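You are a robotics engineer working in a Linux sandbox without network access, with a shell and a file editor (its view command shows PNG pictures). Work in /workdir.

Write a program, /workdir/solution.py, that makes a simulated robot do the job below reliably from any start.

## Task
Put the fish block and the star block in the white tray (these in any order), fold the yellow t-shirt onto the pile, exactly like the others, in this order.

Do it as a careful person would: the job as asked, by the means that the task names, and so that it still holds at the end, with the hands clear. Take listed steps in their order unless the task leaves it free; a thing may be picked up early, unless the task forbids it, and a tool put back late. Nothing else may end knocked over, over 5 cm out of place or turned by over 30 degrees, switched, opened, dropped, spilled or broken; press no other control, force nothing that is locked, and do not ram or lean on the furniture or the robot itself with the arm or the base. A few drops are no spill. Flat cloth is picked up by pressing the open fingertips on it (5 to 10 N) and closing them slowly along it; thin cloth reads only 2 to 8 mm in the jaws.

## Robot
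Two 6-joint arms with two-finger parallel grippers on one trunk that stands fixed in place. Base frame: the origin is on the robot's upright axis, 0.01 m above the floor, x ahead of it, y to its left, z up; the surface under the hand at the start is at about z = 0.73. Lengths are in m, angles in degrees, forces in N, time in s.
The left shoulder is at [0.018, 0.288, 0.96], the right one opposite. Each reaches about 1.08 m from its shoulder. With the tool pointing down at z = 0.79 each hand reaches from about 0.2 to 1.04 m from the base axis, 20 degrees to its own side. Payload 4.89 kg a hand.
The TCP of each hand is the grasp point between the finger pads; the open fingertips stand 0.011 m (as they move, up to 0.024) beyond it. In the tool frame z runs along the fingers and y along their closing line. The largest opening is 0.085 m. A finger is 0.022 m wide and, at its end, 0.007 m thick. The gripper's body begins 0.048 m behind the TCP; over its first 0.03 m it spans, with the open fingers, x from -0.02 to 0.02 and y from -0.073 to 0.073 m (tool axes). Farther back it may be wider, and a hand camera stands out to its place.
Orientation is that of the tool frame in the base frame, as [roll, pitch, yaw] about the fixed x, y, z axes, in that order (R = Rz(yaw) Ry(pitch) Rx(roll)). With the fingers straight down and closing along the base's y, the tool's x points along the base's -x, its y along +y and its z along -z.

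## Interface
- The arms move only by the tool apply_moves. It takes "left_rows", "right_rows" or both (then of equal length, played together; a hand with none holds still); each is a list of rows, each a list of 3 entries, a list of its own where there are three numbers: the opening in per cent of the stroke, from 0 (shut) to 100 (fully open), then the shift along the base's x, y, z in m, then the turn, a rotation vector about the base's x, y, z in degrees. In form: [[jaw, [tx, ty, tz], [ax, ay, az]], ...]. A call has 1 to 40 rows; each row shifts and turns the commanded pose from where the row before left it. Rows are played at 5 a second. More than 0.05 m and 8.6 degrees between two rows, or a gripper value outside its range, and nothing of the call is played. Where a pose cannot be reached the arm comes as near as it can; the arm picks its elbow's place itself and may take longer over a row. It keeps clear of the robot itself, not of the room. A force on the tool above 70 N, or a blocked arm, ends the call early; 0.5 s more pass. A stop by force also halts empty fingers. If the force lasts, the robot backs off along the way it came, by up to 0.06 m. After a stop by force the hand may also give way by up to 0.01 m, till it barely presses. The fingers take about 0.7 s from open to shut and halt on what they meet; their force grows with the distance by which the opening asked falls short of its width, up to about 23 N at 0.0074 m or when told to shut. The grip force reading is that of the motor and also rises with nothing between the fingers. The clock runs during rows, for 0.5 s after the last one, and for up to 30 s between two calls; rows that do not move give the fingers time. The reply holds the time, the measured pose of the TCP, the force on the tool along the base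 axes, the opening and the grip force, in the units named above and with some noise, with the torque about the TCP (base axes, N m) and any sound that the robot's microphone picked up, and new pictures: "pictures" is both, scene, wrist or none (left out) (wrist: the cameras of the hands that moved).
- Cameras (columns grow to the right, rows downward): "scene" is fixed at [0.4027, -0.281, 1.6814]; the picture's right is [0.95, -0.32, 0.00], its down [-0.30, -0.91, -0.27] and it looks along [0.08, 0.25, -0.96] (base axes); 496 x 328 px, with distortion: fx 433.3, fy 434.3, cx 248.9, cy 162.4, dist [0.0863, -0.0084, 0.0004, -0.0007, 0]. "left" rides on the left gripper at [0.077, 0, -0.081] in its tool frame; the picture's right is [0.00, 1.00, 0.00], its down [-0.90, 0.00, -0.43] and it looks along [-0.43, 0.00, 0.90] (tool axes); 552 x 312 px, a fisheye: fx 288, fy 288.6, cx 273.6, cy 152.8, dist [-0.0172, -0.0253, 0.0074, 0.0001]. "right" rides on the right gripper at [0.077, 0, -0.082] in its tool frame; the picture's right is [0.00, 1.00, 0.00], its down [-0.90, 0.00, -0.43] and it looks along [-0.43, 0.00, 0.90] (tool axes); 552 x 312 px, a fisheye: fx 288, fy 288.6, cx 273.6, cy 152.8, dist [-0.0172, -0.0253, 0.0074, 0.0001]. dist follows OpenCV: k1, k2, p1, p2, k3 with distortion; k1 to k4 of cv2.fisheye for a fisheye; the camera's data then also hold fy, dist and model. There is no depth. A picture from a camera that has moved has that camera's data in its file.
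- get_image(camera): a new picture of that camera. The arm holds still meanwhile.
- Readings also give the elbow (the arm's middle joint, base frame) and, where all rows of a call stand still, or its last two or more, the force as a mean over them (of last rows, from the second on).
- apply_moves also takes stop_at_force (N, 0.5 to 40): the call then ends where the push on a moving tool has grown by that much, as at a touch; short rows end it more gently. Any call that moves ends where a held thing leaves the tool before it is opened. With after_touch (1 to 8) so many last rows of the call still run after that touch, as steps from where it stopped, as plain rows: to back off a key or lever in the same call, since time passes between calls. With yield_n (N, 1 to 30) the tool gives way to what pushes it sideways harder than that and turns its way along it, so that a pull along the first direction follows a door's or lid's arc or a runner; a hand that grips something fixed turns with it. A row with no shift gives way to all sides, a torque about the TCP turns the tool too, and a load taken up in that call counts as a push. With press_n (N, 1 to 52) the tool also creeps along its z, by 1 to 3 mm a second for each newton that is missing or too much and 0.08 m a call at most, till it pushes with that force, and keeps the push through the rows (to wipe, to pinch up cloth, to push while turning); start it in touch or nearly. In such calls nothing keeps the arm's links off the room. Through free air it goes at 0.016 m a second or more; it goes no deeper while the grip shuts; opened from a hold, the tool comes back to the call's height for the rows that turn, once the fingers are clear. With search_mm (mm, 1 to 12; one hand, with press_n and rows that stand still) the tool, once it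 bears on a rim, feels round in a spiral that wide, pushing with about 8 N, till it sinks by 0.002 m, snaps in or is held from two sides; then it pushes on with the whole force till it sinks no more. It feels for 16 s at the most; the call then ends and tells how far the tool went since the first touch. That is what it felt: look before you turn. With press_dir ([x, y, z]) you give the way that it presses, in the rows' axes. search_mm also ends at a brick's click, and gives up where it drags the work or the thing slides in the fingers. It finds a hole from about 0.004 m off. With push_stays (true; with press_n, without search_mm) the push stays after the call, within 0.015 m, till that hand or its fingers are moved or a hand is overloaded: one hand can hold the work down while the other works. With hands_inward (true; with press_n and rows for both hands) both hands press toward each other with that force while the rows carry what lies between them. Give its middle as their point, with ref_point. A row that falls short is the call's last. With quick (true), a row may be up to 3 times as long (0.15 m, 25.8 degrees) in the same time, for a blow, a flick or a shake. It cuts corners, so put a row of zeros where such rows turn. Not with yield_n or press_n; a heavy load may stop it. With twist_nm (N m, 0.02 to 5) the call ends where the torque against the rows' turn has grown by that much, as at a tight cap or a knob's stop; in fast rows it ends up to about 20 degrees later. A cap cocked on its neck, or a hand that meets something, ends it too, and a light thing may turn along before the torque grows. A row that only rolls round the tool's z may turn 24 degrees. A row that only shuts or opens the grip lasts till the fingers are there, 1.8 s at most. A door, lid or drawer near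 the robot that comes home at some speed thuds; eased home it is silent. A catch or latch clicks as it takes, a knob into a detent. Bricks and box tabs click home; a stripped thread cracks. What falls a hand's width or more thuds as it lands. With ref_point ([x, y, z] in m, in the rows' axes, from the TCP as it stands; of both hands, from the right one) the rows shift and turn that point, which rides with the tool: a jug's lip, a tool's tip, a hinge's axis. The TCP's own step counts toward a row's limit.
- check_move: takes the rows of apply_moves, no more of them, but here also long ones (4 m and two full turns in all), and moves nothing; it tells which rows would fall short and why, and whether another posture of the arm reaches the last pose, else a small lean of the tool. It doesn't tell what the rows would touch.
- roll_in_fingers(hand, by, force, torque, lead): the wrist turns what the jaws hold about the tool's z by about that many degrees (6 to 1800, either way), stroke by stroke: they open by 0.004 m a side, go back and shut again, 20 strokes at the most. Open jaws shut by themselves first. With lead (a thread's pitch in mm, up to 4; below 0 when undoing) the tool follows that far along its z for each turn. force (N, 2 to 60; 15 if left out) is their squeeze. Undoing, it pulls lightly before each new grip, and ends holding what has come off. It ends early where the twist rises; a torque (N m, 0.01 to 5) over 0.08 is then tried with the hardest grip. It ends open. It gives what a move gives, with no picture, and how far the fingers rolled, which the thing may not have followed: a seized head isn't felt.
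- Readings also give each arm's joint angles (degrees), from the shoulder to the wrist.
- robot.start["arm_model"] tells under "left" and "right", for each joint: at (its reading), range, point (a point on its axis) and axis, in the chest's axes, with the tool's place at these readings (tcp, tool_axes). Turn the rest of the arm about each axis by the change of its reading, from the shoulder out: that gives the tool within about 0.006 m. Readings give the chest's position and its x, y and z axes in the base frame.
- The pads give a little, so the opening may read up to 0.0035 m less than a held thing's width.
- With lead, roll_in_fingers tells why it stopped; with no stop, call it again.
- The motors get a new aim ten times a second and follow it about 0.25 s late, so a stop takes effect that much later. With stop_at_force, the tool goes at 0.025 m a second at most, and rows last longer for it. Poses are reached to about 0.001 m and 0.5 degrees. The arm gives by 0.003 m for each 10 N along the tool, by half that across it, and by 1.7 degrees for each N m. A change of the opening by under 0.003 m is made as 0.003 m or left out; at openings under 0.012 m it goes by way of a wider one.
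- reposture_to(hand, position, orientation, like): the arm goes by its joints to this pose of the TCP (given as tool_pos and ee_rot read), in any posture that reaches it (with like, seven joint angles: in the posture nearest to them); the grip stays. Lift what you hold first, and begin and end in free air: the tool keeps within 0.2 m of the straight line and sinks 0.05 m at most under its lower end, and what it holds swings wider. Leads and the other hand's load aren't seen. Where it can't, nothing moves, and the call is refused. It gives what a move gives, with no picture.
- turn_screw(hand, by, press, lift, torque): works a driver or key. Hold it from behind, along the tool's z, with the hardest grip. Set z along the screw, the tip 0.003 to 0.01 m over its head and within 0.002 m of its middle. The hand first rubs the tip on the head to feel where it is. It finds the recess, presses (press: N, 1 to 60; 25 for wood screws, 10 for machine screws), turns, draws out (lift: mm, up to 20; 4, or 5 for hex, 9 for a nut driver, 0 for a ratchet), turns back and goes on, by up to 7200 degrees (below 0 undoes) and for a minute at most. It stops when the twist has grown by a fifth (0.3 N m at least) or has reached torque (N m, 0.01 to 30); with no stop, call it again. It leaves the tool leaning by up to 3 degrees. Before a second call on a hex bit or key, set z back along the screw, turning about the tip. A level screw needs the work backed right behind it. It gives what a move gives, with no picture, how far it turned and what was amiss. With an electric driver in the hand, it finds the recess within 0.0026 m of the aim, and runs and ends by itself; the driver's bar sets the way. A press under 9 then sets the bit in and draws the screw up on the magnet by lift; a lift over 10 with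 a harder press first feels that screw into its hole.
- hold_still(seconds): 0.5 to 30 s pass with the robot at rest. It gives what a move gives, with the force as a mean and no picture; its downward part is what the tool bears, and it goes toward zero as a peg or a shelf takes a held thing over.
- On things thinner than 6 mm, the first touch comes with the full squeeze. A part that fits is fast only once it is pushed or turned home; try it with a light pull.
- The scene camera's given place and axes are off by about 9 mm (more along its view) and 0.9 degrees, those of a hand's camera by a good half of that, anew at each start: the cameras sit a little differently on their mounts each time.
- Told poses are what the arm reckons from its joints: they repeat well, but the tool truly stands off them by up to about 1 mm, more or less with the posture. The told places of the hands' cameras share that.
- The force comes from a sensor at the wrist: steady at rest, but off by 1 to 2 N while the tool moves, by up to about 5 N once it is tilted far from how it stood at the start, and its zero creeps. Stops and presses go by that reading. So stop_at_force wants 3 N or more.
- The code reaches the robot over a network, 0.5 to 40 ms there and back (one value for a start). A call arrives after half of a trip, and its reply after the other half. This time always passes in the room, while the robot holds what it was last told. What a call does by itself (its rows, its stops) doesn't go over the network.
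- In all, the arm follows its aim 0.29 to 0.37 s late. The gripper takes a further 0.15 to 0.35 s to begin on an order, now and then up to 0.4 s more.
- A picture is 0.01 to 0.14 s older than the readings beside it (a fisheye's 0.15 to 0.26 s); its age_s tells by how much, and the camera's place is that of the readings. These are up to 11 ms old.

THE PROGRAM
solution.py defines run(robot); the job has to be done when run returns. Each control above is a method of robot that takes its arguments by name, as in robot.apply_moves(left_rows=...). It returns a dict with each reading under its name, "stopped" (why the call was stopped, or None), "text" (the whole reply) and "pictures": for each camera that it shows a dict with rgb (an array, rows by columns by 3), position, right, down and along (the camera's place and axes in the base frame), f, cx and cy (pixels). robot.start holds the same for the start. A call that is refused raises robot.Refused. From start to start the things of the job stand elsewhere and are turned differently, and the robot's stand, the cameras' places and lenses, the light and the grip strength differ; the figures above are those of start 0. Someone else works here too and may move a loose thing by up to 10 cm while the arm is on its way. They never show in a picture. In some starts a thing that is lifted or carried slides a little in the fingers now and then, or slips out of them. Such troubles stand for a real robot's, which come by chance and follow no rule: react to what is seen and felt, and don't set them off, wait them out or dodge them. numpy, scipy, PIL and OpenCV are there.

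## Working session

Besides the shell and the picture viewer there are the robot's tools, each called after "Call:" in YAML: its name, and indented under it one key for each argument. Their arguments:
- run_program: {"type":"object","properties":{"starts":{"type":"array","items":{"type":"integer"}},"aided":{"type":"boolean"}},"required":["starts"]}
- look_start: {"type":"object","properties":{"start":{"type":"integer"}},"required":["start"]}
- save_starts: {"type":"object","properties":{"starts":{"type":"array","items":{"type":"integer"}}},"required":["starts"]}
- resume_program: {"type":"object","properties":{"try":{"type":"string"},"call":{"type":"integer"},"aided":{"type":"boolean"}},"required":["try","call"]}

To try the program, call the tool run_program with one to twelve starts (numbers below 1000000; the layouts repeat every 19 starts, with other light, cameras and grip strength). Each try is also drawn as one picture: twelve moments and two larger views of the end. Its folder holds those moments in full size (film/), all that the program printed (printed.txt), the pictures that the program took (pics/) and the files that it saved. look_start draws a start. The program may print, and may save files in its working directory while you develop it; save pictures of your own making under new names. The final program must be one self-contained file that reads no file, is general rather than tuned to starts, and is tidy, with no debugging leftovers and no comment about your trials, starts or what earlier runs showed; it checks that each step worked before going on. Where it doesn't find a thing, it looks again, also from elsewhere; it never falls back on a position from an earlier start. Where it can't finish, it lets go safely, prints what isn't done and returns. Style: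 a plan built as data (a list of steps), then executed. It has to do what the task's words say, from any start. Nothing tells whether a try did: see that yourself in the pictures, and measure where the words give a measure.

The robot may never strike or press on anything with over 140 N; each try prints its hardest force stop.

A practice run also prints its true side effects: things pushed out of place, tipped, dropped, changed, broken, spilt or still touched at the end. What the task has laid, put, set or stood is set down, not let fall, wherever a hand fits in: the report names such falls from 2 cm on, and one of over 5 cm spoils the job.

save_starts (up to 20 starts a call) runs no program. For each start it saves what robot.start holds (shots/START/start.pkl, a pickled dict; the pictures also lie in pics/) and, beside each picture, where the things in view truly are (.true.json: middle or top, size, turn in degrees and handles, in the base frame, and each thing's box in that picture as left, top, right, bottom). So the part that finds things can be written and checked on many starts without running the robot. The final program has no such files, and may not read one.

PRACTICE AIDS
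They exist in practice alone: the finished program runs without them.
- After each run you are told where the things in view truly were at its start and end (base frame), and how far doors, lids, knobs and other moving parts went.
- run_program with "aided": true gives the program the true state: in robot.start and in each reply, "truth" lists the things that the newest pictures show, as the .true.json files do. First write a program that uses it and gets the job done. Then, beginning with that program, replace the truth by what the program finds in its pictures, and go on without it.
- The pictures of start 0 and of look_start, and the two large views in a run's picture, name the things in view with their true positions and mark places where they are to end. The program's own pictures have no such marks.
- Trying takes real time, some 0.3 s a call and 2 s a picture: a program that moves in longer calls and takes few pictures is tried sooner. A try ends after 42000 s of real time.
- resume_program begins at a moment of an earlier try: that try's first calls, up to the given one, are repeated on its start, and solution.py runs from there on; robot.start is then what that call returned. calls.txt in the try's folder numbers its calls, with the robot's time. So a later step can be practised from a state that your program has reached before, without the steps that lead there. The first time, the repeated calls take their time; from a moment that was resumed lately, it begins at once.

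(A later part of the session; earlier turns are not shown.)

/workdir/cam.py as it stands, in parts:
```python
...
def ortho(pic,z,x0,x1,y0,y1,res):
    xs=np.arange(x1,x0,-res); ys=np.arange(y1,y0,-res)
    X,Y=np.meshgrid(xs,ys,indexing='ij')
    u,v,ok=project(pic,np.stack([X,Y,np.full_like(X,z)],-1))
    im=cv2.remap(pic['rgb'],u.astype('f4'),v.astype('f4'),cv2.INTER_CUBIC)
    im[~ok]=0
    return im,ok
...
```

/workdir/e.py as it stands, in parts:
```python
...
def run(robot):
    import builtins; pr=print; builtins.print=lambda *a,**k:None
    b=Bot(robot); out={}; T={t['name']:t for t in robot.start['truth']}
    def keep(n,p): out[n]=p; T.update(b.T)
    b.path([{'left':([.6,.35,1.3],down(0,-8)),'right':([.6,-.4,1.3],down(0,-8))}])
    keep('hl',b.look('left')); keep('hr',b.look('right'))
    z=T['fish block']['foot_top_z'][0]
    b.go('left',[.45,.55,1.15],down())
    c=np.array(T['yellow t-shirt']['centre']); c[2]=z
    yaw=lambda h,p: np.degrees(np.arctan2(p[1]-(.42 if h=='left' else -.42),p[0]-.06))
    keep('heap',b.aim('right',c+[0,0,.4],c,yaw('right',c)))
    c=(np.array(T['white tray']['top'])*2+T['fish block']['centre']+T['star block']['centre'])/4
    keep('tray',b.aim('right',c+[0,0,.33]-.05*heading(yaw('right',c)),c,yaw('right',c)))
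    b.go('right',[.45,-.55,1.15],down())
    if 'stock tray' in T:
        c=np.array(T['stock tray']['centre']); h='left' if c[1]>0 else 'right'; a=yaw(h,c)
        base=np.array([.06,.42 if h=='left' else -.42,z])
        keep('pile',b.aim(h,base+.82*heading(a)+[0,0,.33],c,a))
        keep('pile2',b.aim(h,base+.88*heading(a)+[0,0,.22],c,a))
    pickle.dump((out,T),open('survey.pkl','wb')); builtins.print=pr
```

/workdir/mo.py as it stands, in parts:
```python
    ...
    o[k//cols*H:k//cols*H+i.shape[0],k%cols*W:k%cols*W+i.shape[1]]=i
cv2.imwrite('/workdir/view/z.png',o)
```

Call:
run_program:
  starts: [0,1,2,3,4,5,6,7,8,9]
  aided: true

```text
start 0: the program ran to its end; ended at 15 s after 11 calls; force stops 0; side effects: none; picture: runs/006_start0/film.png
truly, at the start (base frame, m): fish block middle [0.74, -0.067, 0.744], turned 130.0 degrees; white tray top [0.607, -0.126, 0.734], turned 135.0 degrees; star block middle [0.65, 0.019, 0.744], turned 164.0 degrees; yellow t-shirt middle [0.457, -0.282, 0.764], its own corners (two of the hem, then the upper outer ends) [[0.508, -0.194, 0.734], [0.437, -0.253, 0.732], [0.357, -0.274, 0.734], [0.546, -0.331, 0.731]], the middle of its top edge [0.413, -0.376, 0.741], 23% lying open; boat block middle [0.551, -0.119, 0.748], turned 135.0 degrees; print block tray middle [0.607, -0.126, 0.736], turned 135.0 degrees
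truly, at the end (base frame, m): fish block middle [0.74, -0.067, 0.744], turned 130.0 degrees; white tray top [0.607, -0.126, 0.734], turned 135.0 degrees; star block middle [0.65, 0.019, 0.744], turned 164.0 degrees; yellow t-shirt middle [0.457, -0.282, 0.764], its own corners (two of the hem, then the upper outer ends) [[0.508, -0.194, 0.734], [0.437, -0.253, 0.732], [0.357, -0.274, 0.734], [0.546, -0.331, 0.731]], the middle of its top edge [0.413, -0.376, 0.741], 23% lying open

start 1: the program ran to its end; ended at 15 s after 11 calls; force stops 0; side effects: none; picture: runs/006_start1/film.png
truly, at the start (base frame, m): fish block middle [0.659, 0.144, 0.754], turned -140.0 degrees; white tray top [0.731, 0.049, 0.745], turned -144.0 degrees; star block middle [0.573, 0.113, 0.754], turned -146.0 degrees; yellow t-shirt middle [0.815, -0.163, 0.774], its own corners (two of the hem, then the upper outer ends) [[0.732, -0.103, 0.744], [0.784, -0.18, 0.742], [0.798, -0.261, 0.744], [0.872, -0.079, 0.741]], the middle of its top edge [0.904, -0.215, 0.751], 23% lying open; print block tray middle [0.731, 0.049, 0.746], turned -144.0 degrees; boat block middle [0.715, -0.006, 0.758], turned -144.0 degrees
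truly, at the end (base frame, m): fish block middle [0.659, 0.144, 0.754], turned -140.0 degrees; white tray top [0.731, 0.049, 0.745], turned -144.0 degrees; star block middle [0.573, 0.113, 0.754], turned -146.0 degrees; yellow t-shirt middle [0.815, -0.163, 0.774], its own corners (two of the hem, then the upper outer ends) [[0.732, -0.103, 0.744], [0.784, -0.18, 0.742], [0.798, -0.261, 0.744], [0.872, -0.079, 0.741]], the middle of its top edge [0.904, -0.215, 0.751], 23% lying open

start 2: the program ran to its end; ended at 14 s after 11 calls; force stops 0; side effects: none; picture: runs/006_start2/film.png
truly, at the start (base frame, m): fish block middle [0.757, 0.219, 0.747], turned 148.0 degrees; white tray top [0.675, 0.117, 0.737], turned 146.0 degrees; star block middle [0.67, 0.276, 0.747], turned 137.0 degrees; yellow t-shirt middle [0.511, -0.034, 0.766], its own corners (two of the hem, then the upper outer ends) [[0.517, 0.068, 0.736], [0.48, -0.017, 0.734], [0.419, -0.072, 0.737], [0.612, -0.038, 0.734]], the middle of its top edge [0.514, -0.137, 0.743], 23% lying open; boat block middle [0.618, 0.114, 0.751], turned 146.0 degrees; print block tray middle [0.675, 0.117, 0.738], turned 146.0 degrees
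truly, at the end (base frame, m): fish block middle [0.757, 0.219, 0.747], turned 148.0 degrees; white tray top [0.675, 0.117, 0.737], turned 146.0 degrees; star block middle [0.67, 0.276, 0.747], turned 137.0 degrees; yellow t-shirt middle [0.511, -0.034, 0.766], its own corners (two of the hem, then the upper outer ends) [[0.517, 0.068, 0.736], [0.48, -0.017, 0.734], [0.419, -0.072, 0.737], [0.612, -0.038, 0.734]], the middle of its top edge [0.514, -0.137, 0.743], 23% lying open

start 3: the program ran to its end; ended at 18 s after 11 calls; force stops 0; side effects: none; picture: runs/006_start3/film.png
truly, at the start (base frame, m): fish block middle [0.746, -0.515, 0.757], turned 159.0 degrees; white tray top [0.672, -0.647, 0.747], turned 173.0 degrees; star block middle [0.658, -0.512, 0.757], turned 173.0 degrees; yellow t-shirt middle [0.601, -0.832, 0.777], its own corners (two of the hem, then the upper outer ends) [[0.59, -0.731, 0.746], [0.567, -0.82, 0.744], [0.516, -0.885, 0.747], [0.701, -0.819, 0.744]], the middle of its top edge [0.621, -0.933, 0.754], 23% lying open; boat block middle [0.623, -0.676, 0.761], turned 173.0 degrees
truly, at the end (base frame, m): fish block middle [0.746, -0.515, 0.757], turned 159.0 degrees; white tray top [0.672, -0.647, 0.747], turned 173.0 degrees; star block middle [0.658, -0.512, 0.757], turned 173.0 degrees; yellow t-shirt middle [0.601, -0.832, 0.777], its own corners (two of the hem, then the upper outer ends) [[0.59, -0.731, 0.746], [0.567, -0.82, 0.744], [0.516, -0.885, 0.747], [0.701, -0.819, 0.744]], the middle of its top edge [0.621, -0.933, 0.754], 23% lying open; boat block middle [0.623, -0.676, 0.761], turned 173.0 degrees

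start 4: the program ran to its end; ended at 14 s after 11 calls; force stops 0; side effects: none; picture: runs/006_start4/film.png
truly, at the start (base frame, m): fish block middle [0.638, 0.094, 0.745], turned -116.0 degrees; white tray top [0.757, 0.036, 0.735], turned -120.0 degrees; star block middle [0.586, 0.017, 0.745], turned -107.0 degrees; yellow t-shirt middle [0.875, -0.159, 0.765], its own corners (two of the hem, then the upper outer ends) [[0.779, -0.125, 0.734], [0.85, -0.184, 0.732], [0.886, -0.258, 0.735], [0.907, -0.062, 0.732]], the middle of its top edge [0.975, -0.184, 0.742], 23% lying open; boat block middle [0.764, -0.02, 0.749], turned -120.0 degrees; print block tray middle [0.757, 0.036, 0.737], turned -120.0 degrees
truly, at the end (base frame, m): fish block middle [0.638, 0.094, 0.745], turned -116.0 degrees; white tray top [0.757, 0.036, 0.735], turned -120.0 degrees; star block middle [0.586, 0.017, 0.745], turned -107.0 degrees; yellow t-shirt middle [0.875, -0.159, 0.765], its own corners (two of the hem, then the upper outer ends) [[0.779, -0.125, 0.734], [0.85, -0.184, 0.732], [0.886, -0.258, 0.735], [0.907, -0.062, 0.732]], the middle of its top edge [0.975, -0.184, 0.742], 23% lying open

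start 5: the program ran to its end; ended at 14 s after 11 calls; force stops 0; side effects: none; picture: runs/006_start5/film.png
truly, at the start (base frame, m): fish block middle [0.512, 0.181, 0.746], turned 179.0 degrees; white tray top [0.47, 0.035, 0.736], turned -179.0 degrees; star block middle [0.383, 0.163, 0.746], turned 156.0 degrees; yellow t-shirt middle [0.469, -0.171, 0.765], its own corners (two of the hem, then the upper outer ends) [[0.438, -0.074, 0.735], [0.434, -0.166, 0.733], [0.397, -0.24, 0.736], [0.565, -0.137, 0.733]], the middle of its top edge [0.51, -0.266, 0.742], 23% lying open
truly, at the end (base frame, m): fish block middle [0.512, 0.181, 0.746], turned 179.0 degrees; white tray top [0.47, 0.035, 0.736], turned -179.0 degrees; star block middle [0.383, 0.163, 0.746], turned 156.0 degrees; yellow t-shirt middle [0.469, -0.171, 0.765], its own corners (two of the hem, then the upper outer ends) [[0.438, -0.074, 0.735], [0.434, -0.166, 0.733], [0.397, -0.24, 0.736], [0.565, -0.137, 0.733]], the middle of its top edge [0.51, -0.266, 0.742], 23% lying open

start 6: the program ran to its end; ended at 16 s after 11 calls; force stops 0; side effects: none; picture: runs/006_start6/film.png
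truly, at the start (base frame, m): fish block middle [0.58, -0.216, 0.756], turned 171.0 degrees; white tray top [0.569, -0.343, 0.746], turned -174.0 degrees; star block middle [0.495, -0.207, 0.756], turned -165.0 degrees; yellow t-shirt middle [0.528, -0.561, 0.776], its own corners (two of the hem, then the upper outer ends) [[0.494, -0.465, 0.745], [0.493, -0.557, 0.743], [0.457, -0.632, 0.746], [0.623, -0.526, 0.743]], the middle of its top edge [0.57, -0.655, 0.753], 23% lying open; boat block middle [0.527, -0.383, 0.76], turned -174.0 degrees; print block tray middle [0.569, -0.343, 0.747], turned -174.0 degrees
truly, at the end (base frame, m): fish block middle [0.58, -0.216, 0.756], turned 171.0 degrees; white tray top [0.569, -0.343, 0.746], turned -174.0 degrees; star block middle [0.495, -0.207, 0.756], turned -165.0 degrees; yellow t-shirt middle [0.528, -0.561, 0.776], its own corners (two of the hem, then the upper outer ends) [[0.494, -0.465, 0.745], [0.493, -0.557, 0.743], [0.457, -0.632, 0.746], [0.623, -0.526, 0.743]], the middle of its top edge [0.57, -0.655, 0.753], 23% lying open; boat block middle [0.527, -0.383, 0.76], turned -174.0 degrees

start 7: the program ran to its end; ended at 14 s after 11 calls; force stops 0; side effects: none; picture: runs/006_start7/film.png
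truly, at the start (base frame, m): fish block middle [0.732, -0.076, 0.756], turned 124.0 degrees; white tray top [0.617, -0.139, 0.746], turned 133.0 degrees; star block middle [0.688, 0.019, 0.756], turned 106.0 degrees; yellow t-shirt middle [0.474, -0.278, 0.776], its own corners (two of the hem, then the upper outer ends) [[0.523, -0.189, 0.745], [0.453, -0.249, 0.743], [0.374, -0.271, 0.746], [0.563, -0.326, 0.743]], the middle of its top edge [0.431, -0.372, 0.753], 23% lying open; boat block middle [0.561, -0.129, 0.76], turned 133.0 degrees; print block tray middle [0.617, -0.139, 0.747], turned 133.0 degrees
truly, at the end (base frame, m): fish block middle [0.732, -0.076, 0.756], turned 124.0 degrees; white tray top [0.617, -0.139, 0.746], turned 133.0 degrees; star block middle [0.688, 0.019, 0.756], turned 106.0 degrees; yellow t-shirt middle [0.474, -0.278, 0.776], its own corners (two of the hem, then the upper outer ends) [[0.523, -0.189, 0.745], [0.453, -0.249, 0.743], [0.374, -0.271, 0.746], [0.563, -0.326, 0.743]], the middle of its top edge [0.431, -0.372, 0.753], 23% lying open

start 8: the program ran to its end; ended at 14 s after 11 calls; force stops 0; side effects: none; picture: runs/006_start8/film.png
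truly, at the start (base frame, m): fish block middle [0.613, 0.036, 0.745], turned -143.0 degrees; white tray top [0.646, -0.094, 0.735], turned -142.0 degrees; star block middle [0.548, -0.012, 0.745], turned -134.0 degrees; yellow t-shirt middle [0.74, -0.287, 0.765], its own corners (two of the hem, then the upper outer ends) [[0.651, -0.236, 0.734], [0.71, -0.307, 0.732], [0.732, -0.386, 0.735], [0.788, -0.198, 0.732]], the middle of its top edge [0.833, -0.33, 0.742], 23% lying open; print block tray middle [0.646, -0.094, 0.737], turned -142.0 degrees; boat block middle [0.632, -0.149, 0.749], turned -142.0 degrees
truly, at the end (base frame, m): fish block middle [0.613, 0.036, 0.745], turned -143.0 degrees; white tray top [0.646, -0.094, 0.735], turned -142.0 degrees; star block middle [0.548, -0.012, 0.745], turned -134.0 degrees; yellow t-shirt middle [0.74, -0.287, 0.765], its own corners (two of the hem, then the upper outer ends) [[0.651, -0.236, 0.734], [0.71, -0.307, 0.732], [0.732, -0.386, 0.735], [0.788, -0.198, 0.732]], the middle of its top edge [0.833, -0.33, 0.742], 23% lying open

start 9: the program ran to its end; ended at 14 s after 11 calls; force stops 0; side effects: none; picture: runs/006_start9/film.png
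truly, at the start (base frame, m): fish block middle [0.667, 0.152, 0.745], turned -147.0 degrees; white tray top [0.775, 0.058, 0.735], turned -142.0 degrees; star block middle [0.601, 0.109, 0.745], turned -144.0 degrees; yellow t-shirt middle [0.863, -0.157, 0.765], its own corners (two of the hem, then the upper outer ends) [[0.773, -0.109, 0.734], [0.834, -0.178, 0.732], [0.858, -0.257, 0.735], [0.909, -0.067, 0.732]], the middle of its top edge [0.958, -0.198, 0.742], 23% lying open
truly, at the end (base frame, m): fish block middle [0.667, 0.152, 0.745], turned -147.0 degrees; white tray top [0.775, 0.058, 0.735], turned -142.0 degrees; star block middle [0.601, 0.109, 0.745], turned -144.0 degrees; yellow t-shirt middle [0.863, -0.157, 0.765], its own corners (two of the hem, then the upper outer ends) [[0.773, -0.109, 0.734], [0.834, -0.178, 0.732], [0.858, -0.257, 0.735], [0.909, -0.067, 0.732]], the middle of its top edge [0.958, -0.198, 0.742], 23% lying open
```

Call:
run_program:
  starts: [10,11,12,13,14,15,16,17,18]
  aided: true

```text
start 10: the program ran to its end; ended at 16 s after 11 calls; force stops 0; side effects: none; picture: runs/007_start10/film.png
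truly, at the start (base frame, m): fish block middle [0.653, -0.021, 0.747], turned -105.0 degrees; white tray top [0.753, -0.115, 0.737], turned -130.0 degrees; star block middle [0.602, -0.105, 0.747], turned -134.0 degrees; yellow t-shirt middle [0.841, -0.331, 0.767], its own corners (two of the hem, then the upper outer ends) [[0.752, -0.281, 0.736], [0.812, -0.351, 0.734], [0.835, -0.43, 0.737], [0.888, -0.241, 0.734]], the middle of its top edge [0.935, -0.373, 0.744], 23% lying open; print block tray middle [0.753, -0.115, 0.739], turned -130.0 degrees; boat block middle [0.75, -0.172, 0.751], turned -130.0 degrees
truly, at the end (base frame, m): fish block middle [0.653, -0.021, 0.747], turned -105.0 degrees; white tray top [0.753, -0.115, 0.737], turned -130.0 degrees; star block middle [0.602, -0.105, 0.747], turned -134.0 degrees; yellow t-shirt middle [0.841, -0.331, 0.767], its own corners (two of the hem, then the upper outer ends) [[0.752, -0.281, 0.736], [0.812, -0.351, 0.734], [0.835, -0.43, 0.737], [0.888, -0.241, 0.734]], the middle of its top edge [0.935, -0.373, 0.744], 23% lying open

start 11: the program ran to its end; ended at 14 s after 11 calls; force stops 0; side effects: none; picture: runs/007_start11/film.png
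truly, at the start (base frame, m): fish block middle [0.788, -0.106, 0.754], turned 131.0 degrees; white tray top [0.652, -0.163, 0.744], turned 126.0 degrees; star block middle [0.737, -0.024, 0.754], turned 113.0 degrees; yellow t-shirt middle [0.512, -0.298, 0.774], its own corners (two of the hem, then the upper outer ends) [[0.579, -0.22, 0.743], [0.498, -0.265, 0.742], [0.416, -0.272, 0.744], [0.591, -0.362, 0.741]], the middle of its top edge [0.453, -0.382, 0.751], 23% lying open; boat block middle [0.597, -0.147, 0.758], turned 126.0 degrees; print block tray middle [0.652, -0.163, 0.746], turned 126.0 degrees
truly, at the end (base frame, m): fish block middle [0.788, -0.106, 0.754], turned 131.0 degrees; white tray top [0.652, -0.163, 0.744], turned 126.0 degrees; star block middle [0.737, -0.024, 0.754], turned 113.0 degrees; yellow t-shirt middle [0.512, -0.298, 0.774], its own corners (two of the hem, then the upper outer ends) [[0.579, -0.22, 0.743], [0.498, -0.265, 0.742], [0.416, -0.272, 0.744], [0.591, -0.362, 0.741]], the middle of its top edge [0.453, -0.382, 0.751], 23% lying open

start 12: the program ran to its end; ended at 16 s after 11 calls; force stops 0; side effects: none; picture: runs/007_start12/film.png
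truly, at the start (base frame, m): fish block middle [0.6, 0.067, 0.761], turned -141.0 degrees; white tray top [0.649, -0.052, 0.751], turned -138.0 degrees; star block middle [0.514, 0.017, 0.761], turned -158.0 degrees; yellow t-shirt middle [0.711, -0.271, 0.781], its own corners (two of the hem, then the upper outer ends) [[0.62, -0.225, 0.751], [0.683, -0.293, 0.749], [0.709, -0.37, 0.751], [0.754, -0.179, 0.748]], the middle of its top edge [0.807, -0.308, 0.758], 23% lying open; boat block middle [0.638, -0.108, 0.765], turned -138.0 degrees; print block tray middle [0.649, -0.052, 0.753], turned -138.0 degrees
truly, at the end (base frame, m): fish block middle [0.6, 0.067, 0.761], turned -141.0 degrees; white tray top [0.649, -0.052, 0.751], turned -138.0 degrees; star block middle [0.514, 0.017, 0.761], turned -158.0 degrees; yellow t-shirt middle [0.711, -0.271, 0.781], its own corners (two of the hem, then the upper outer ends) [[0.62, -0.225, 0.751], [0.683, -0.293, 0.749], [0.709, -0.37, 0.751], [0.754, -0.179, 0.748]], the middle of its top edge [0.807, -0.308, 0.758], 23% lying open

start 13: the program ran to its end; ended at 14 s after 11 calls; force stops 0; side effects: none; picture: runs/007_start13/film.png
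truly, at the start (base frame, m): fish block middle [0.683, 0.067, 0.75], turned 159.0 degrees; white tray top [0.563, -0.002, 0.74], turned 134.0 degrees; star block middle [0.607, 0.141, 0.75], turned 145.0 degrees; yellow t-shirt middle [0.42, -0.143, 0.77], its own corners (two of the hem, then the upper outer ends) [[0.462, -0.05, 0.74], [0.397, -0.116, 0.738], [0.32, -0.145, 0.74], [0.513, -0.183, 0.737]], the middle of its top edge [0.386, -0.241, 0.747], 23% lying open; boat block middle [0.506, 0.006, 0.754], turned 134.0 degrees; print block tray middle [0.563, -0.002, 0.742], turned 134.0 degrees
truly, at the end (base frame, m): fish block middle [0.683, 0.067, 0.75], turned 159.0 degrees; white tray top [0.563, -0.002, 0.74], turned 134.0 degrees; star block middle [0.607, 0.141, 0.75], turned 145.0 degrees; yellow t-shirt middle [0.42, -0.143, 0.77], its own corners (two of the hem, then the upper outer ends) [[0.462, -0.05, 0.74], [0.397, -0.116, 0.738], [0.32, -0.145, 0.74], [0.513, -0.183, 0.737]], the middle of its top edge [0.386, -0.241, 0.747], 23% lying open

start 14: the program ran to its end; ended at 14 s after 11 calls; force stops 0; side effects: none; picture: runs/007_start14/film.png
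truly, at the start (base frame, m): fish block middle [0.768, -0.018, 0.746], turned 139.0 degrees; white tray top [0.653, -0.089, 0.736], turned 130.0 degrees; star block middle [0.729, 0.045, 0.746], turned 136.0 degrees; yellow t-shirt middle [0.492, -0.224, 0.766], its own corners (two of the hem, then the upper outer ends) [[0.546, -0.138, 0.736], [0.473, -0.194, 0.734], [0.393, -0.213, 0.736], [0.579, -0.276, 0.733]], the middle of its top edge [0.445, -0.316, 0.743], 23% lying open; boat block middle [0.597, -0.077, 0.75], turned 130.0 degrees; print block tray middle [0.653, -0.089, 0.738], turned 130.0 degrees
truly, at the end (base frame, m): fish block middle [0.768, -0.018, 0.746], turned 139.0 degrees; white tray top [0.653, -0.089, 0.736], turned 130.0 degrees; star block middle [0.729, 0.045, 0.746], turned 136.0 degrees; yellow t-shirt middle [0.492, -0.224, 0.766], its own corners (two of the hem, then the upper outer ends) [[0.546, -0.138, 0.736], [0.473, -0.194, 0.734], [0.393, -0.213, 0.736], [0.579, -0.276, 0.733]], the middle of its top edge [0.445, -0.316, 0.743], 23% lying open

start 15: the program ran to its end; ended at 16 s after 11 calls; force stops 0; side effects: none; picture: runs/007_start15/film.png
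truly, at the start (base frame, m): fish block middle [0.735, 0.254, 0.751], turned 135.0 degrees; white tray top [0.621, 0.18, 0.741], turned 142.0 degrees; star block middle [0.66, 0.325, 0.751], turned 140.0 degrees; yellow t-shirt middle [0.449, 0.047, 0.771], its own corners (two of the hem, then the upper outer ends) [[0.497, 0.136, 0.74], [0.428, 0.075, 0.738], [0.349, 0.051, 0.741], [0.539, 0.0, 0.738]], the middle of its top edge [0.408, -0.048, 0.748], 23% lying open; boat block middle [0.564, 0.181, 0.755], turned 142.0 degrees; print block tray middle [0.621, 0.18, 0.742], turned 142.0 degrees
truly, at the end (base frame, m): fish block middle [0.735, 0.254, 0.751], turned 135.0 degrees; white tray top [0.621, 0.18, 0.741], turned 142.0 degrees; star block middle [0.66, 0.325, 0.751], turned 140.0 degrees; yellow t-shirt middle [0.449, 0.047, 0.771], its own corners (two of the hem, then the upper outer ends) [[0.497, 0.136, 0.74], [0.428, 0.075, 0.738], [0.349, 0.051, 0.741], [0.539, 0.0, 0.738]], the middle of its top edge [0.408, -0.048, 0.748], 23% lying open

start 16: the program ran to its end; ended at 14 s after 11 calls; force stops 0; side effects: none; picture: runs/007_start16/film.png
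truly, at the start (base frame, m): fish block middle [0.701, -0.001, 0.762], turned 117.0 degrees; white tray top [0.586, -0.071, 0.753], turned 132.0 degrees; star block middle [0.649, 0.058, 0.762], turned 140.0 degrees; yellow t-shirt middle [0.452, -0.237, 0.782], its own corners (two of the hem, then the upper outer ends) [[0.5, -0.148, 0.752], [0.431, -0.209, 0.75], [0.352, -0.232, 0.752], [0.542, -0.284, 0.749]], the middle of its top edge [0.411, -0.332, 0.759], 23% lying open; boat block middle [0.53, -0.061, 0.766], turned 132.0 degrees; print block tray middle [0.586, -0.071, 0.754], turned 132.0 degrees
truly, at the end (base frame, m): fish block middle [0.701, -0.001, 0.762], turned 117.0 degrees; white tray top [0.586, -0.071, 0.753], turned 132.0 degrees; star block middle [0.649, 0.058, 0.762], turned 140.0 degrees; yellow t-shirt middle [0.452, -0.237, 0.782], its own corners (two of the hem, then the upper outer ends) [[0.5, -0.148, 0.752], [0.431, -0.209, 0.75], [0.352, -0.232, 0.752], [0.542, -0.284, 0.749]], the middle of its top edge [0.411, -0.332, 0.759], 23% lying open

start 17: the program ran to its end; ended at 14 s after 11 calls; force stops 0; side effects: none; picture: runs/007_start17/film.png
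truly, at the start (base frame, m): fish block middle [0.677, 0.146, 0.752], turned -145.0 degrees; white tray top [0.73, 0.015, 0.743], turned -136.0 degrees; star block middle [0.582, 0.076, 0.752], turned -149.0 degrees; yellow t-shirt middle [0.85, -0.146, 0.772], its own corners (two of the hem, then the upper outer ends) [[0.767, -0.087, 0.742], [0.82, -0.164, 0.74], [0.834, -0.244, 0.743], [0.907, -0.062, 0.739]], the middle of its top edge [0.94, -0.198, 0.749], 23% lying open; print block tray middle [0.73, 0.015, 0.744], turned -136.0 degrees; boat block middle [0.722, -0.042, 0.756], turned -136.0 degrees
truly, at the end (base frame, m): fish block middle [0.677, 0.146, 0.752], turned -145.0 degrees; white tray top [0.73, 0.015, 0.743], turned -136.0 degrees; star block middle [0.582, 0.076, 0.752], turned -149.0 degrees; yellow t-shirt middle [0.85, -0.146, 0.772], its own corners (two of the hem, then the upper outer ends) [[0.767, -0.087, 0.742], [0.82, -0.164, 0.74], [0.834, -0.244, 0.743], [0.907, -0.062, 0.739]], the middle of its top edge [0.94, -0.198, 0.749], 23% lying open

start 18: the program ran to its end; ended at 15 s after 11 calls; force stops 0; side effects: none; picture: runs/007_start18/film.png
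truly, at the start (base frame, m): fish block middle [0.699, -0.028, 0.763], turned 143.0 degrees; white tray top [0.571, -0.066, 0.753], turned 133.0 degrees; star block middle [0.634, 0.042, 0.763], turned 135.0 degrees; yellow t-shirt middle [0.448, -0.243, 0.783], its own corners (two of the hem, then the upper outer ends) [[0.495, -0.152, 0.752], [0.426, -0.214, 0.75], [0.348, -0.239, 0.753], [0.538, -0.288, 0.75]], the middle of its top edge [0.408, -0.338, 0.76], 23% lying open; boat block middle [0.515, -0.058, 0.767], turned 133.0 degrees; print block tray middle [0.571, -0.066, 0.755], turned 133.0 degrees
truly, at the end (base frame, m): fish block middle [0.699, -0.028, 0.763], turned 143.0 degrees; white tray top [0.571, -0.066, 0.753], turned 133.0 degrees; star block middle [0.634, 0.042, 0.763], turned 135.0 degrees; yellow t-shirt middle [0.448, -0.243, 0.783], its own corners (two of the hem, then the upper outer ends) [[0.495, -0.152, 0.752], [0.426, -0.214, 0.75], [0.348, -0.239, 0.753], [0.538, -0.288, 0.75]], the middle of its top edge [0.408, -0.338, 0.76], 23% lying open
```

```bash
cd /workdir
cat >> cam.py <<'E'
def survey(i): return pickle.load(open(f'/workdir/runs/00{6 if i<10 else 7}_start{i}/survey.pkl','rb'))
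E
cat > maps.py <<'E'
from cam import *
out=[];res=0.004
for i in range(19):
    s,t=survey(i);z=t['fish block']['foot_top_z'][0]
    fam=t['white tray']['yaw']
    c='hl' if -150<fam<0 or i in(5,2,6) else 'hr'
    acc,ok=ortho(s[c],z,0.15,1.45,-1.0,0.9,res)
    o,_=ortho(s['hl' if c=='hr' else 'hr'],z,0.15,1.45,-1.0,0.9,res)
    acc=np.ascontiguousarray(np.where((acc.astype(int).sum(-1)<170)[...,None],o,acc))
    for y in(.42,-.42):
        for r,col in((.92,(255,0,0)),(1.07,(0,0,255))):
            cv2.circle(acc,(int((0.9-y)/res),int((1.45-.06)/res)),int(r/res),col,1)
    acc=np.ascontiguousarray(acc[:,:380] if c=='hl' and i!=6 else acc[:,-380:])
    cv2.putText(acc,str(i),(5,20),0,.7,(255,0,255),2)
    out.append(acc)
out.append(0*acc)
cv2.imwrite('view/z.png',np.vstack([np.hstack(out[k*5:k*5+5]) for k in range(4)])[...,::-1])
E
python3 maps.py
```

```text
(no output)
```

View /workdir/view/z.png

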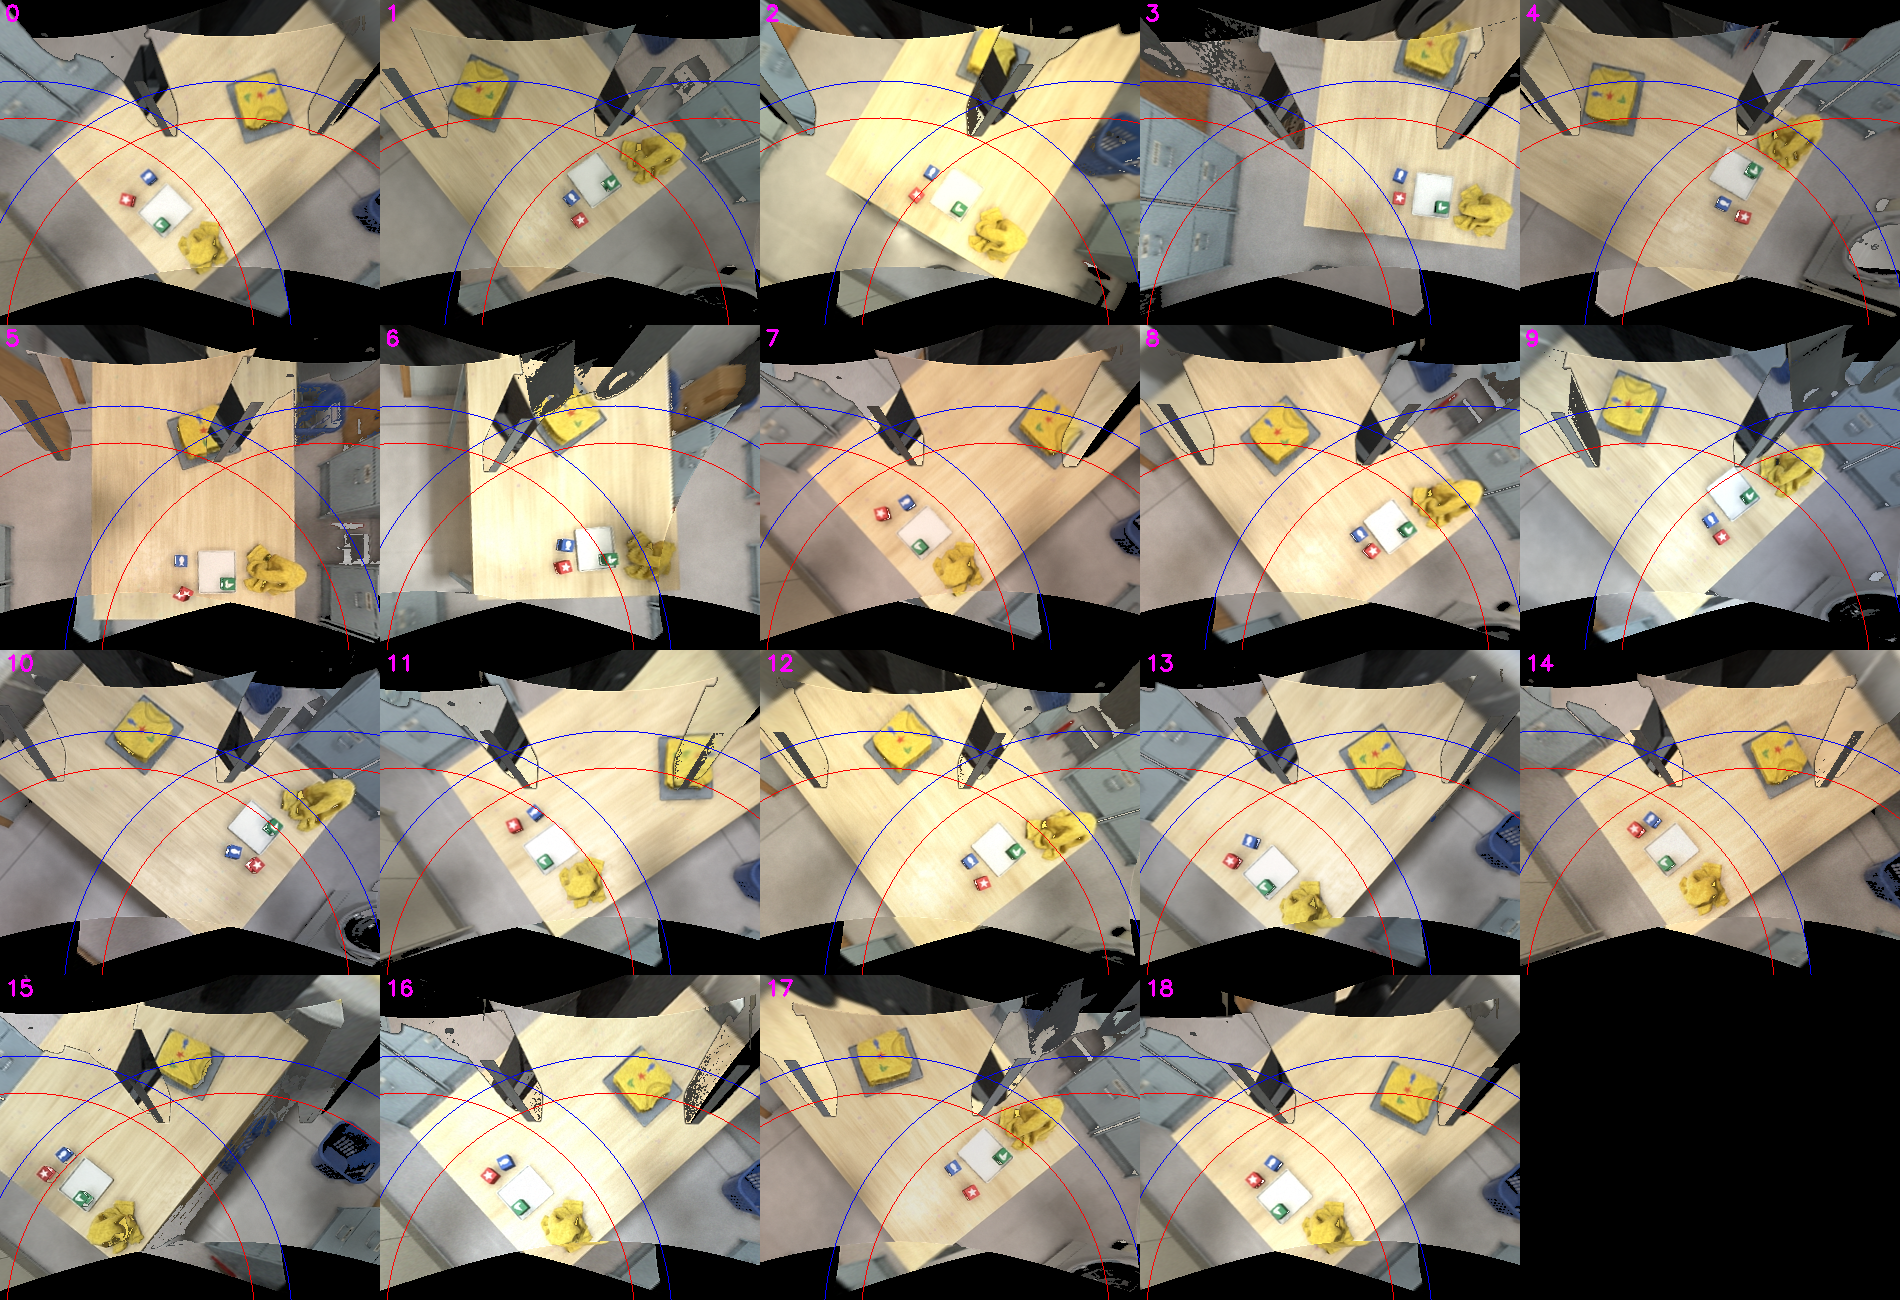

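```bash
cd /workdir
cat > base.py <<'E'
import time, os, pickle
import numpy as np, cv2
from scipy.spatial.transform import Rotation as Rot
np.set_printoptions(precision=3,suppress=True,linewidth=200)
SIDES=('left','right')
AXIS={'left':np.array([.06,.42,.96]),'right':np.array([.06,-.42,.96])}
UP=np.array([0,0,1.])
def unit(v):
    v=np.asarray(v,float); return v/(np.linalg.norm(v)+1e-12)
def frame(z,x):
    z=unit(z); x=unit(np.asarray(x,float)-z*np.dot(x,z)); return np.column_stack([x,np.cross(z,x),z])
def heading(a): return np.array([np.cos(np.radians(a)),np.sin(np.radians(a)),0.])
def bearing(v): return np.degrees(np.arctan2(v[1],v[0]))
def turn(ax,a): return Rot.from_rotvec(unit(ax)*np.radians(a)).as_matrix()
def down(yaw=0,tilt=0,toward=None):
    R=frame(-UP,-heading(yaw))
    t=heading(yaw if toward is None else toward)
    return turn(np.cross(t,UP),tilt)@R
def tip_len(jaw): return .024-.013*(jaw/100)**2.2
def tcp(tip,R,jaw=0):
    """TCP for which the middle of the fingertips is over tip and their lowest edge at its height"""
    return np.asarray(tip,float)-R[:,2]*tip_len(jaw)+UP*(.009*abs(R[2,0])+(jaw*.000425+.005)*abs(R[2,1]))
START=int(os.getcwd().split('start')[-1].split('_')[0]) if 'start' in os.getcwd() else 0
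class Bot:
    def __init__(s,robot):
        s.r=robot; s.last=robot.start; s.p={}; s.R={}; s.sync(True); s.T={}; s.note(robot.start); s.verbose=True
        s.jaw={h:(100 if s.last[h+'_width']>.08 else 0 if s.last[h+'_width']<0.012 else s.last[h+'_width']/.00085) for h in SIDES}
    def note(s,r): s.T.update({t['name']:t for t in (r.get('truth',[]) or [])})
    def sync(s,force=False,hands=SIDES):
        for h in hands:
            p=np.array(s.last[h+'_tool_pos']); R=Rot.from_euler('xyz',s.last[h+'_ee_rot'],degrees=True).as_matrix()
            if force or np.linalg.norm(p-s.p[h])>.005: s.p[h]=p; s.R[h]=R
    def path(s,ways,v=.24,w=42,show=False,**kw):
        hands=[h for h in SIDES if any(h in x for x in ways)]
        rows={h:[] for h in hands}
        p,R,j=dict(s.p),dict(s.R),dict(s.jaw)
        for x in ways:
            n=x.get('n',1);d={}
            for h in hands:
                g=(tuple(x.get(h,()))+(None,)*3)[:3]
                gp=p[h] if g[0] is None else np.asarray(g[0],float); gR=R[h] if g[1] is None else g[1]; gj=j[h] if g[2] is None else g[2]
                dr=Rot.from_matrix(gR@R[h].T).as_rotvec(degrees=True)
                d[h]=(gp-p[h],dr,j[h],gj)
                n=max(n,int(np.ceil(np.linalg.norm(gp-p[h])*5/x.get('v',v))),int(np.ceil(np.linalg.norm(dr)*5/w)))
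                p[h],R[h],j[h]=gp,gR,gj
            for h in hands:
                dp,dr,a,b=d[h]
                rows[h]+=[[float(a+(b-a)*(k+1)/n),(dp/n).tolist(),(dr/n).tolist()] for k in range(n)]
        N=len(rows[hands[0]]); pics=kw.pop('pictures',None)
        if v>.25 or w>43: kw['quick']=True
        t0=time.time(); ts=s.last['t']
        for k in range(0,N,40):
            a={h+'_rows':rows[h][k:k+40] for h in hands}
            if pics and k+40>=N: a['pictures']=pics
            s.last=s.r.apply_moves(**a,**kw); s.note(s.last)
            for h in hands: s.jaw[h]=a[h+'_rows'][-1][0]
            if s.last['stopped']: s.log('STOP',s.last['stopped'][:150]); break
        s.p,s.R=p,R
        s.log(f"t={s.last['t']:.1f} (sim {s.last['t']-ts:.1f} real {time.time()-t0:.0f})",*[f"{h[0]} {s.last[h+'_tool_pos']} err {np.linalg.norm(s.last[h+'_tool_pos']-p[h])*1000:.0f} F {s.last[h+'_contact_force']} w {s.last[h+'_width']}" for h in hands])
        s.sync(bool(s.last['stopped']) or 'press_n' in kw,hands)
        if show: s.log(s.last['text'])
        return s.last
    def log(s,*a):
        with open('log.txt','a') as f: print(*a,file=f)
    def go(s,h,p=None,R=None,jaw=None,n=1,**kw): return s.path([{h:(p,R,jaw),'n':n}],**kw)
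    def shirt(s):
        t=s.T.get('yellow t-shirt')
        if t: s.log('  shirt',t.get('own_corners'),'neck',t.get('neck'),'open',t.get('lies_open'),'top',t.get('top_z'))
    def look(s,c,name=None):
        r=s.r.get_image(camera=c); s.note(r); s.shirt()
        if name: pickle.dump((r['pictures'][c],dict(s.T)),open(name+'.pkl','wb'))
        return r['pictures'][c]
    def eye(s,eye,at,yaw):
        R=frame(np.asarray(at)-eye,-heading(yaw))@turn([0,1,0],25.5)
        return np.asarray(eye)-R@[.077,0,-.081],R
    def top(s,h,c,name,H=.45):
        yaw=bearing(c-AXIS[h]); p,R=s.eye(c+UP*H-.03*heading(yaw),c+.03*heading(yaw),yaw)
        s.path([{h:(p,R,100)},{h:()}],v=.5,w=90)
        return s.look(h,name)
    def close(s,hands,n=5,f=7):
        s.path([{**{h:() for h in hands},'n':2},{**{h:(s.p[h]+s.R[h][:,0]*.0002*n,None,0) for h in hands},'n':n},{**{h:() for h in hands},'n':1}],press_n=f)
    def pinch(s,g,jaw=45,n=5,f=7,gap=.004,up=.06):
        s.path([{h:(tcp(p,R,jaw)+UP*up,R,jaw) for h,(p,R) in g.items()},{**{h:(tcp(p,R,jaw)+UP*gap,) for h,(p,R) in g.items()},'v':.12}],v=.4,w=80)
        s.close(list(g),n,f)
    def blocks(b,h):
        tr=b.T['white tray']; u=-heading(tr['yaw']); v=np.cross(UP,u); c=np.array(tr['top'])
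        for n,g in(('fish block',c+.043*u),('star block',c-.03*u+.035*v)):
            t=b.T[n]; p=np.array(t['centre'])+UP*.013; y=(t['yaw']+45)%90-45; y2=(tr['yaw']+45)%90-45
            if n[0]=='s': y+=90;y2+=90
            b.path([{h:(p+UP*.1,down(y),80)},{h:(p,)},{h:(None,None,0)}])
            b.path([{h:(p+UP*.06,)},{h:(g+UP*.08,down(y2))},{h:(g+UP*.028,)},{h:(),'n':2},{h:(None,None,70)},{h:(g+UP*.15,)}])
E
cat > e.py <<'E'
def run(robot):
    b=Bot(robot); K=START//19; z=b.T['fish block']['foot_top_z'][0]; b.log('K',K,z)
    if K<2:
        c=np.array([1.014,.09,z]); a=heading(19); l=heading(109)
        if K==0:
            p=c+.123*l-.05*a; R=down(19,20,0)
            b.path([{'left':(tcp(p,R,25)+UP*.1,R,25)},{'left':(tcp(p,R,25)+UP*.004,)}]); b.look('left')
            b.go('left',jaw=0); b.look('left')
        else:
            p=c+.04*l-.05*a+UP*.05; R=down(-20,20)
            b.path([{'left':(tcp(p,R,60)+UP*.1,R,60)},{'left':(tcp(p,R,60),)}])
            b.go('left',b.p['left']-UP*.03,stop_at_force=8); b.look('left')
        for i in range(3): b.go('left',b.p['left']+[-.015,.005,0],v=.05)
        b.look('left'); b.go('left',jaw=40); b.go('left',b.p['left']+UP*.1); b.look('left'); b.log(b.T.get('stock tray'),b.T.get('folded yellow t-shirt'))
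        return
    b.blocks('left')
    oc=np.array(b.T['yellow t-shirt']['own_corners']); oc[:,2]=z
    A=oc[3]+[.005,-.003,0]; B=oc[2]+[.006,.002,0]
    RA=down(-90,15,-150); RB=down(0,15,45)
    b.path([{'left':(A+[0.03,0.03,.25],RA,45),'right':(B+[0,0,.25],RB,45)}])
    b.pinch({'left':(A,RA),'right':(B,RB)},n=[1,3,5][K%3],up=.12)
    W=[.42,.43,.44,.45][K%4]; y0=.335
    def both(x,h,RL,RR,W=W,**k): return {'left':(tcp([x,y0+W/2,z+h],RL),RL),'right':(tcp([x,y0-W/2,z+h],RR),RR),**k}
    RL,RR=down(-30),down(50)
    b.path([{'left':(A+[0.02,.02,.25],),'right':(B+[-.02,-.02,.25],)},{'left':([.55,.05,1.17],RL),'right':([.45,-.3,1.17],RR)}])
    if K<7:   # face down, toward the robot
        b.path([both(.78,.38,RL,RR),both(.78,.31,RL,RR)]); b.look('scene')
        t=[0,0,30,-25,45][K-2]
        if K==3: RL,RR=down(-90,30),down(90,30)
        RL2,RR2=turn([0,-1,0],t)@RL,turn([0,-1,0],t)@RR
        b.path([both(.62,.12,RL2,RR2),both(.5,.05,RL2,RR2),both(.42,.03 if t>20 else .015,RL2,RR2)],v=.2)
    else:
        b.path([both(.33,.38,RL,RR),both(.33,.31,RL,RR)]); b.look('scene')
        end={7:[(.6,.05),(.7,.01)],8:[(.74,.11),(.74,.08),(.66,.01)],9:[(.74,.11),(.74,.08),(.72,.01)],10:[(.74,.11),(.74,.01)],11:[(.76,.11),(.76,.08),(.70,.05),(.64,.01)]}[K]
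        b.path([both(.5,.13,RL,RR)]+[both(x,h,RL,RR) for x,h in end],v=.2)
    b.look('scene'); b.look('left')
    b.path([{h:(None,None,40) for h in SIDES},{h:(b.p[h]+UP*.1,) for h in SIDES}])
    b.path([{'right':([.4,-.3,1.05],down())}],v=.6,w=90)
    b.top('left',np.array([.56,y0,z]),'flat',.5)
E
cat base.py e.py > solution.py
```

```text
(no output)
```

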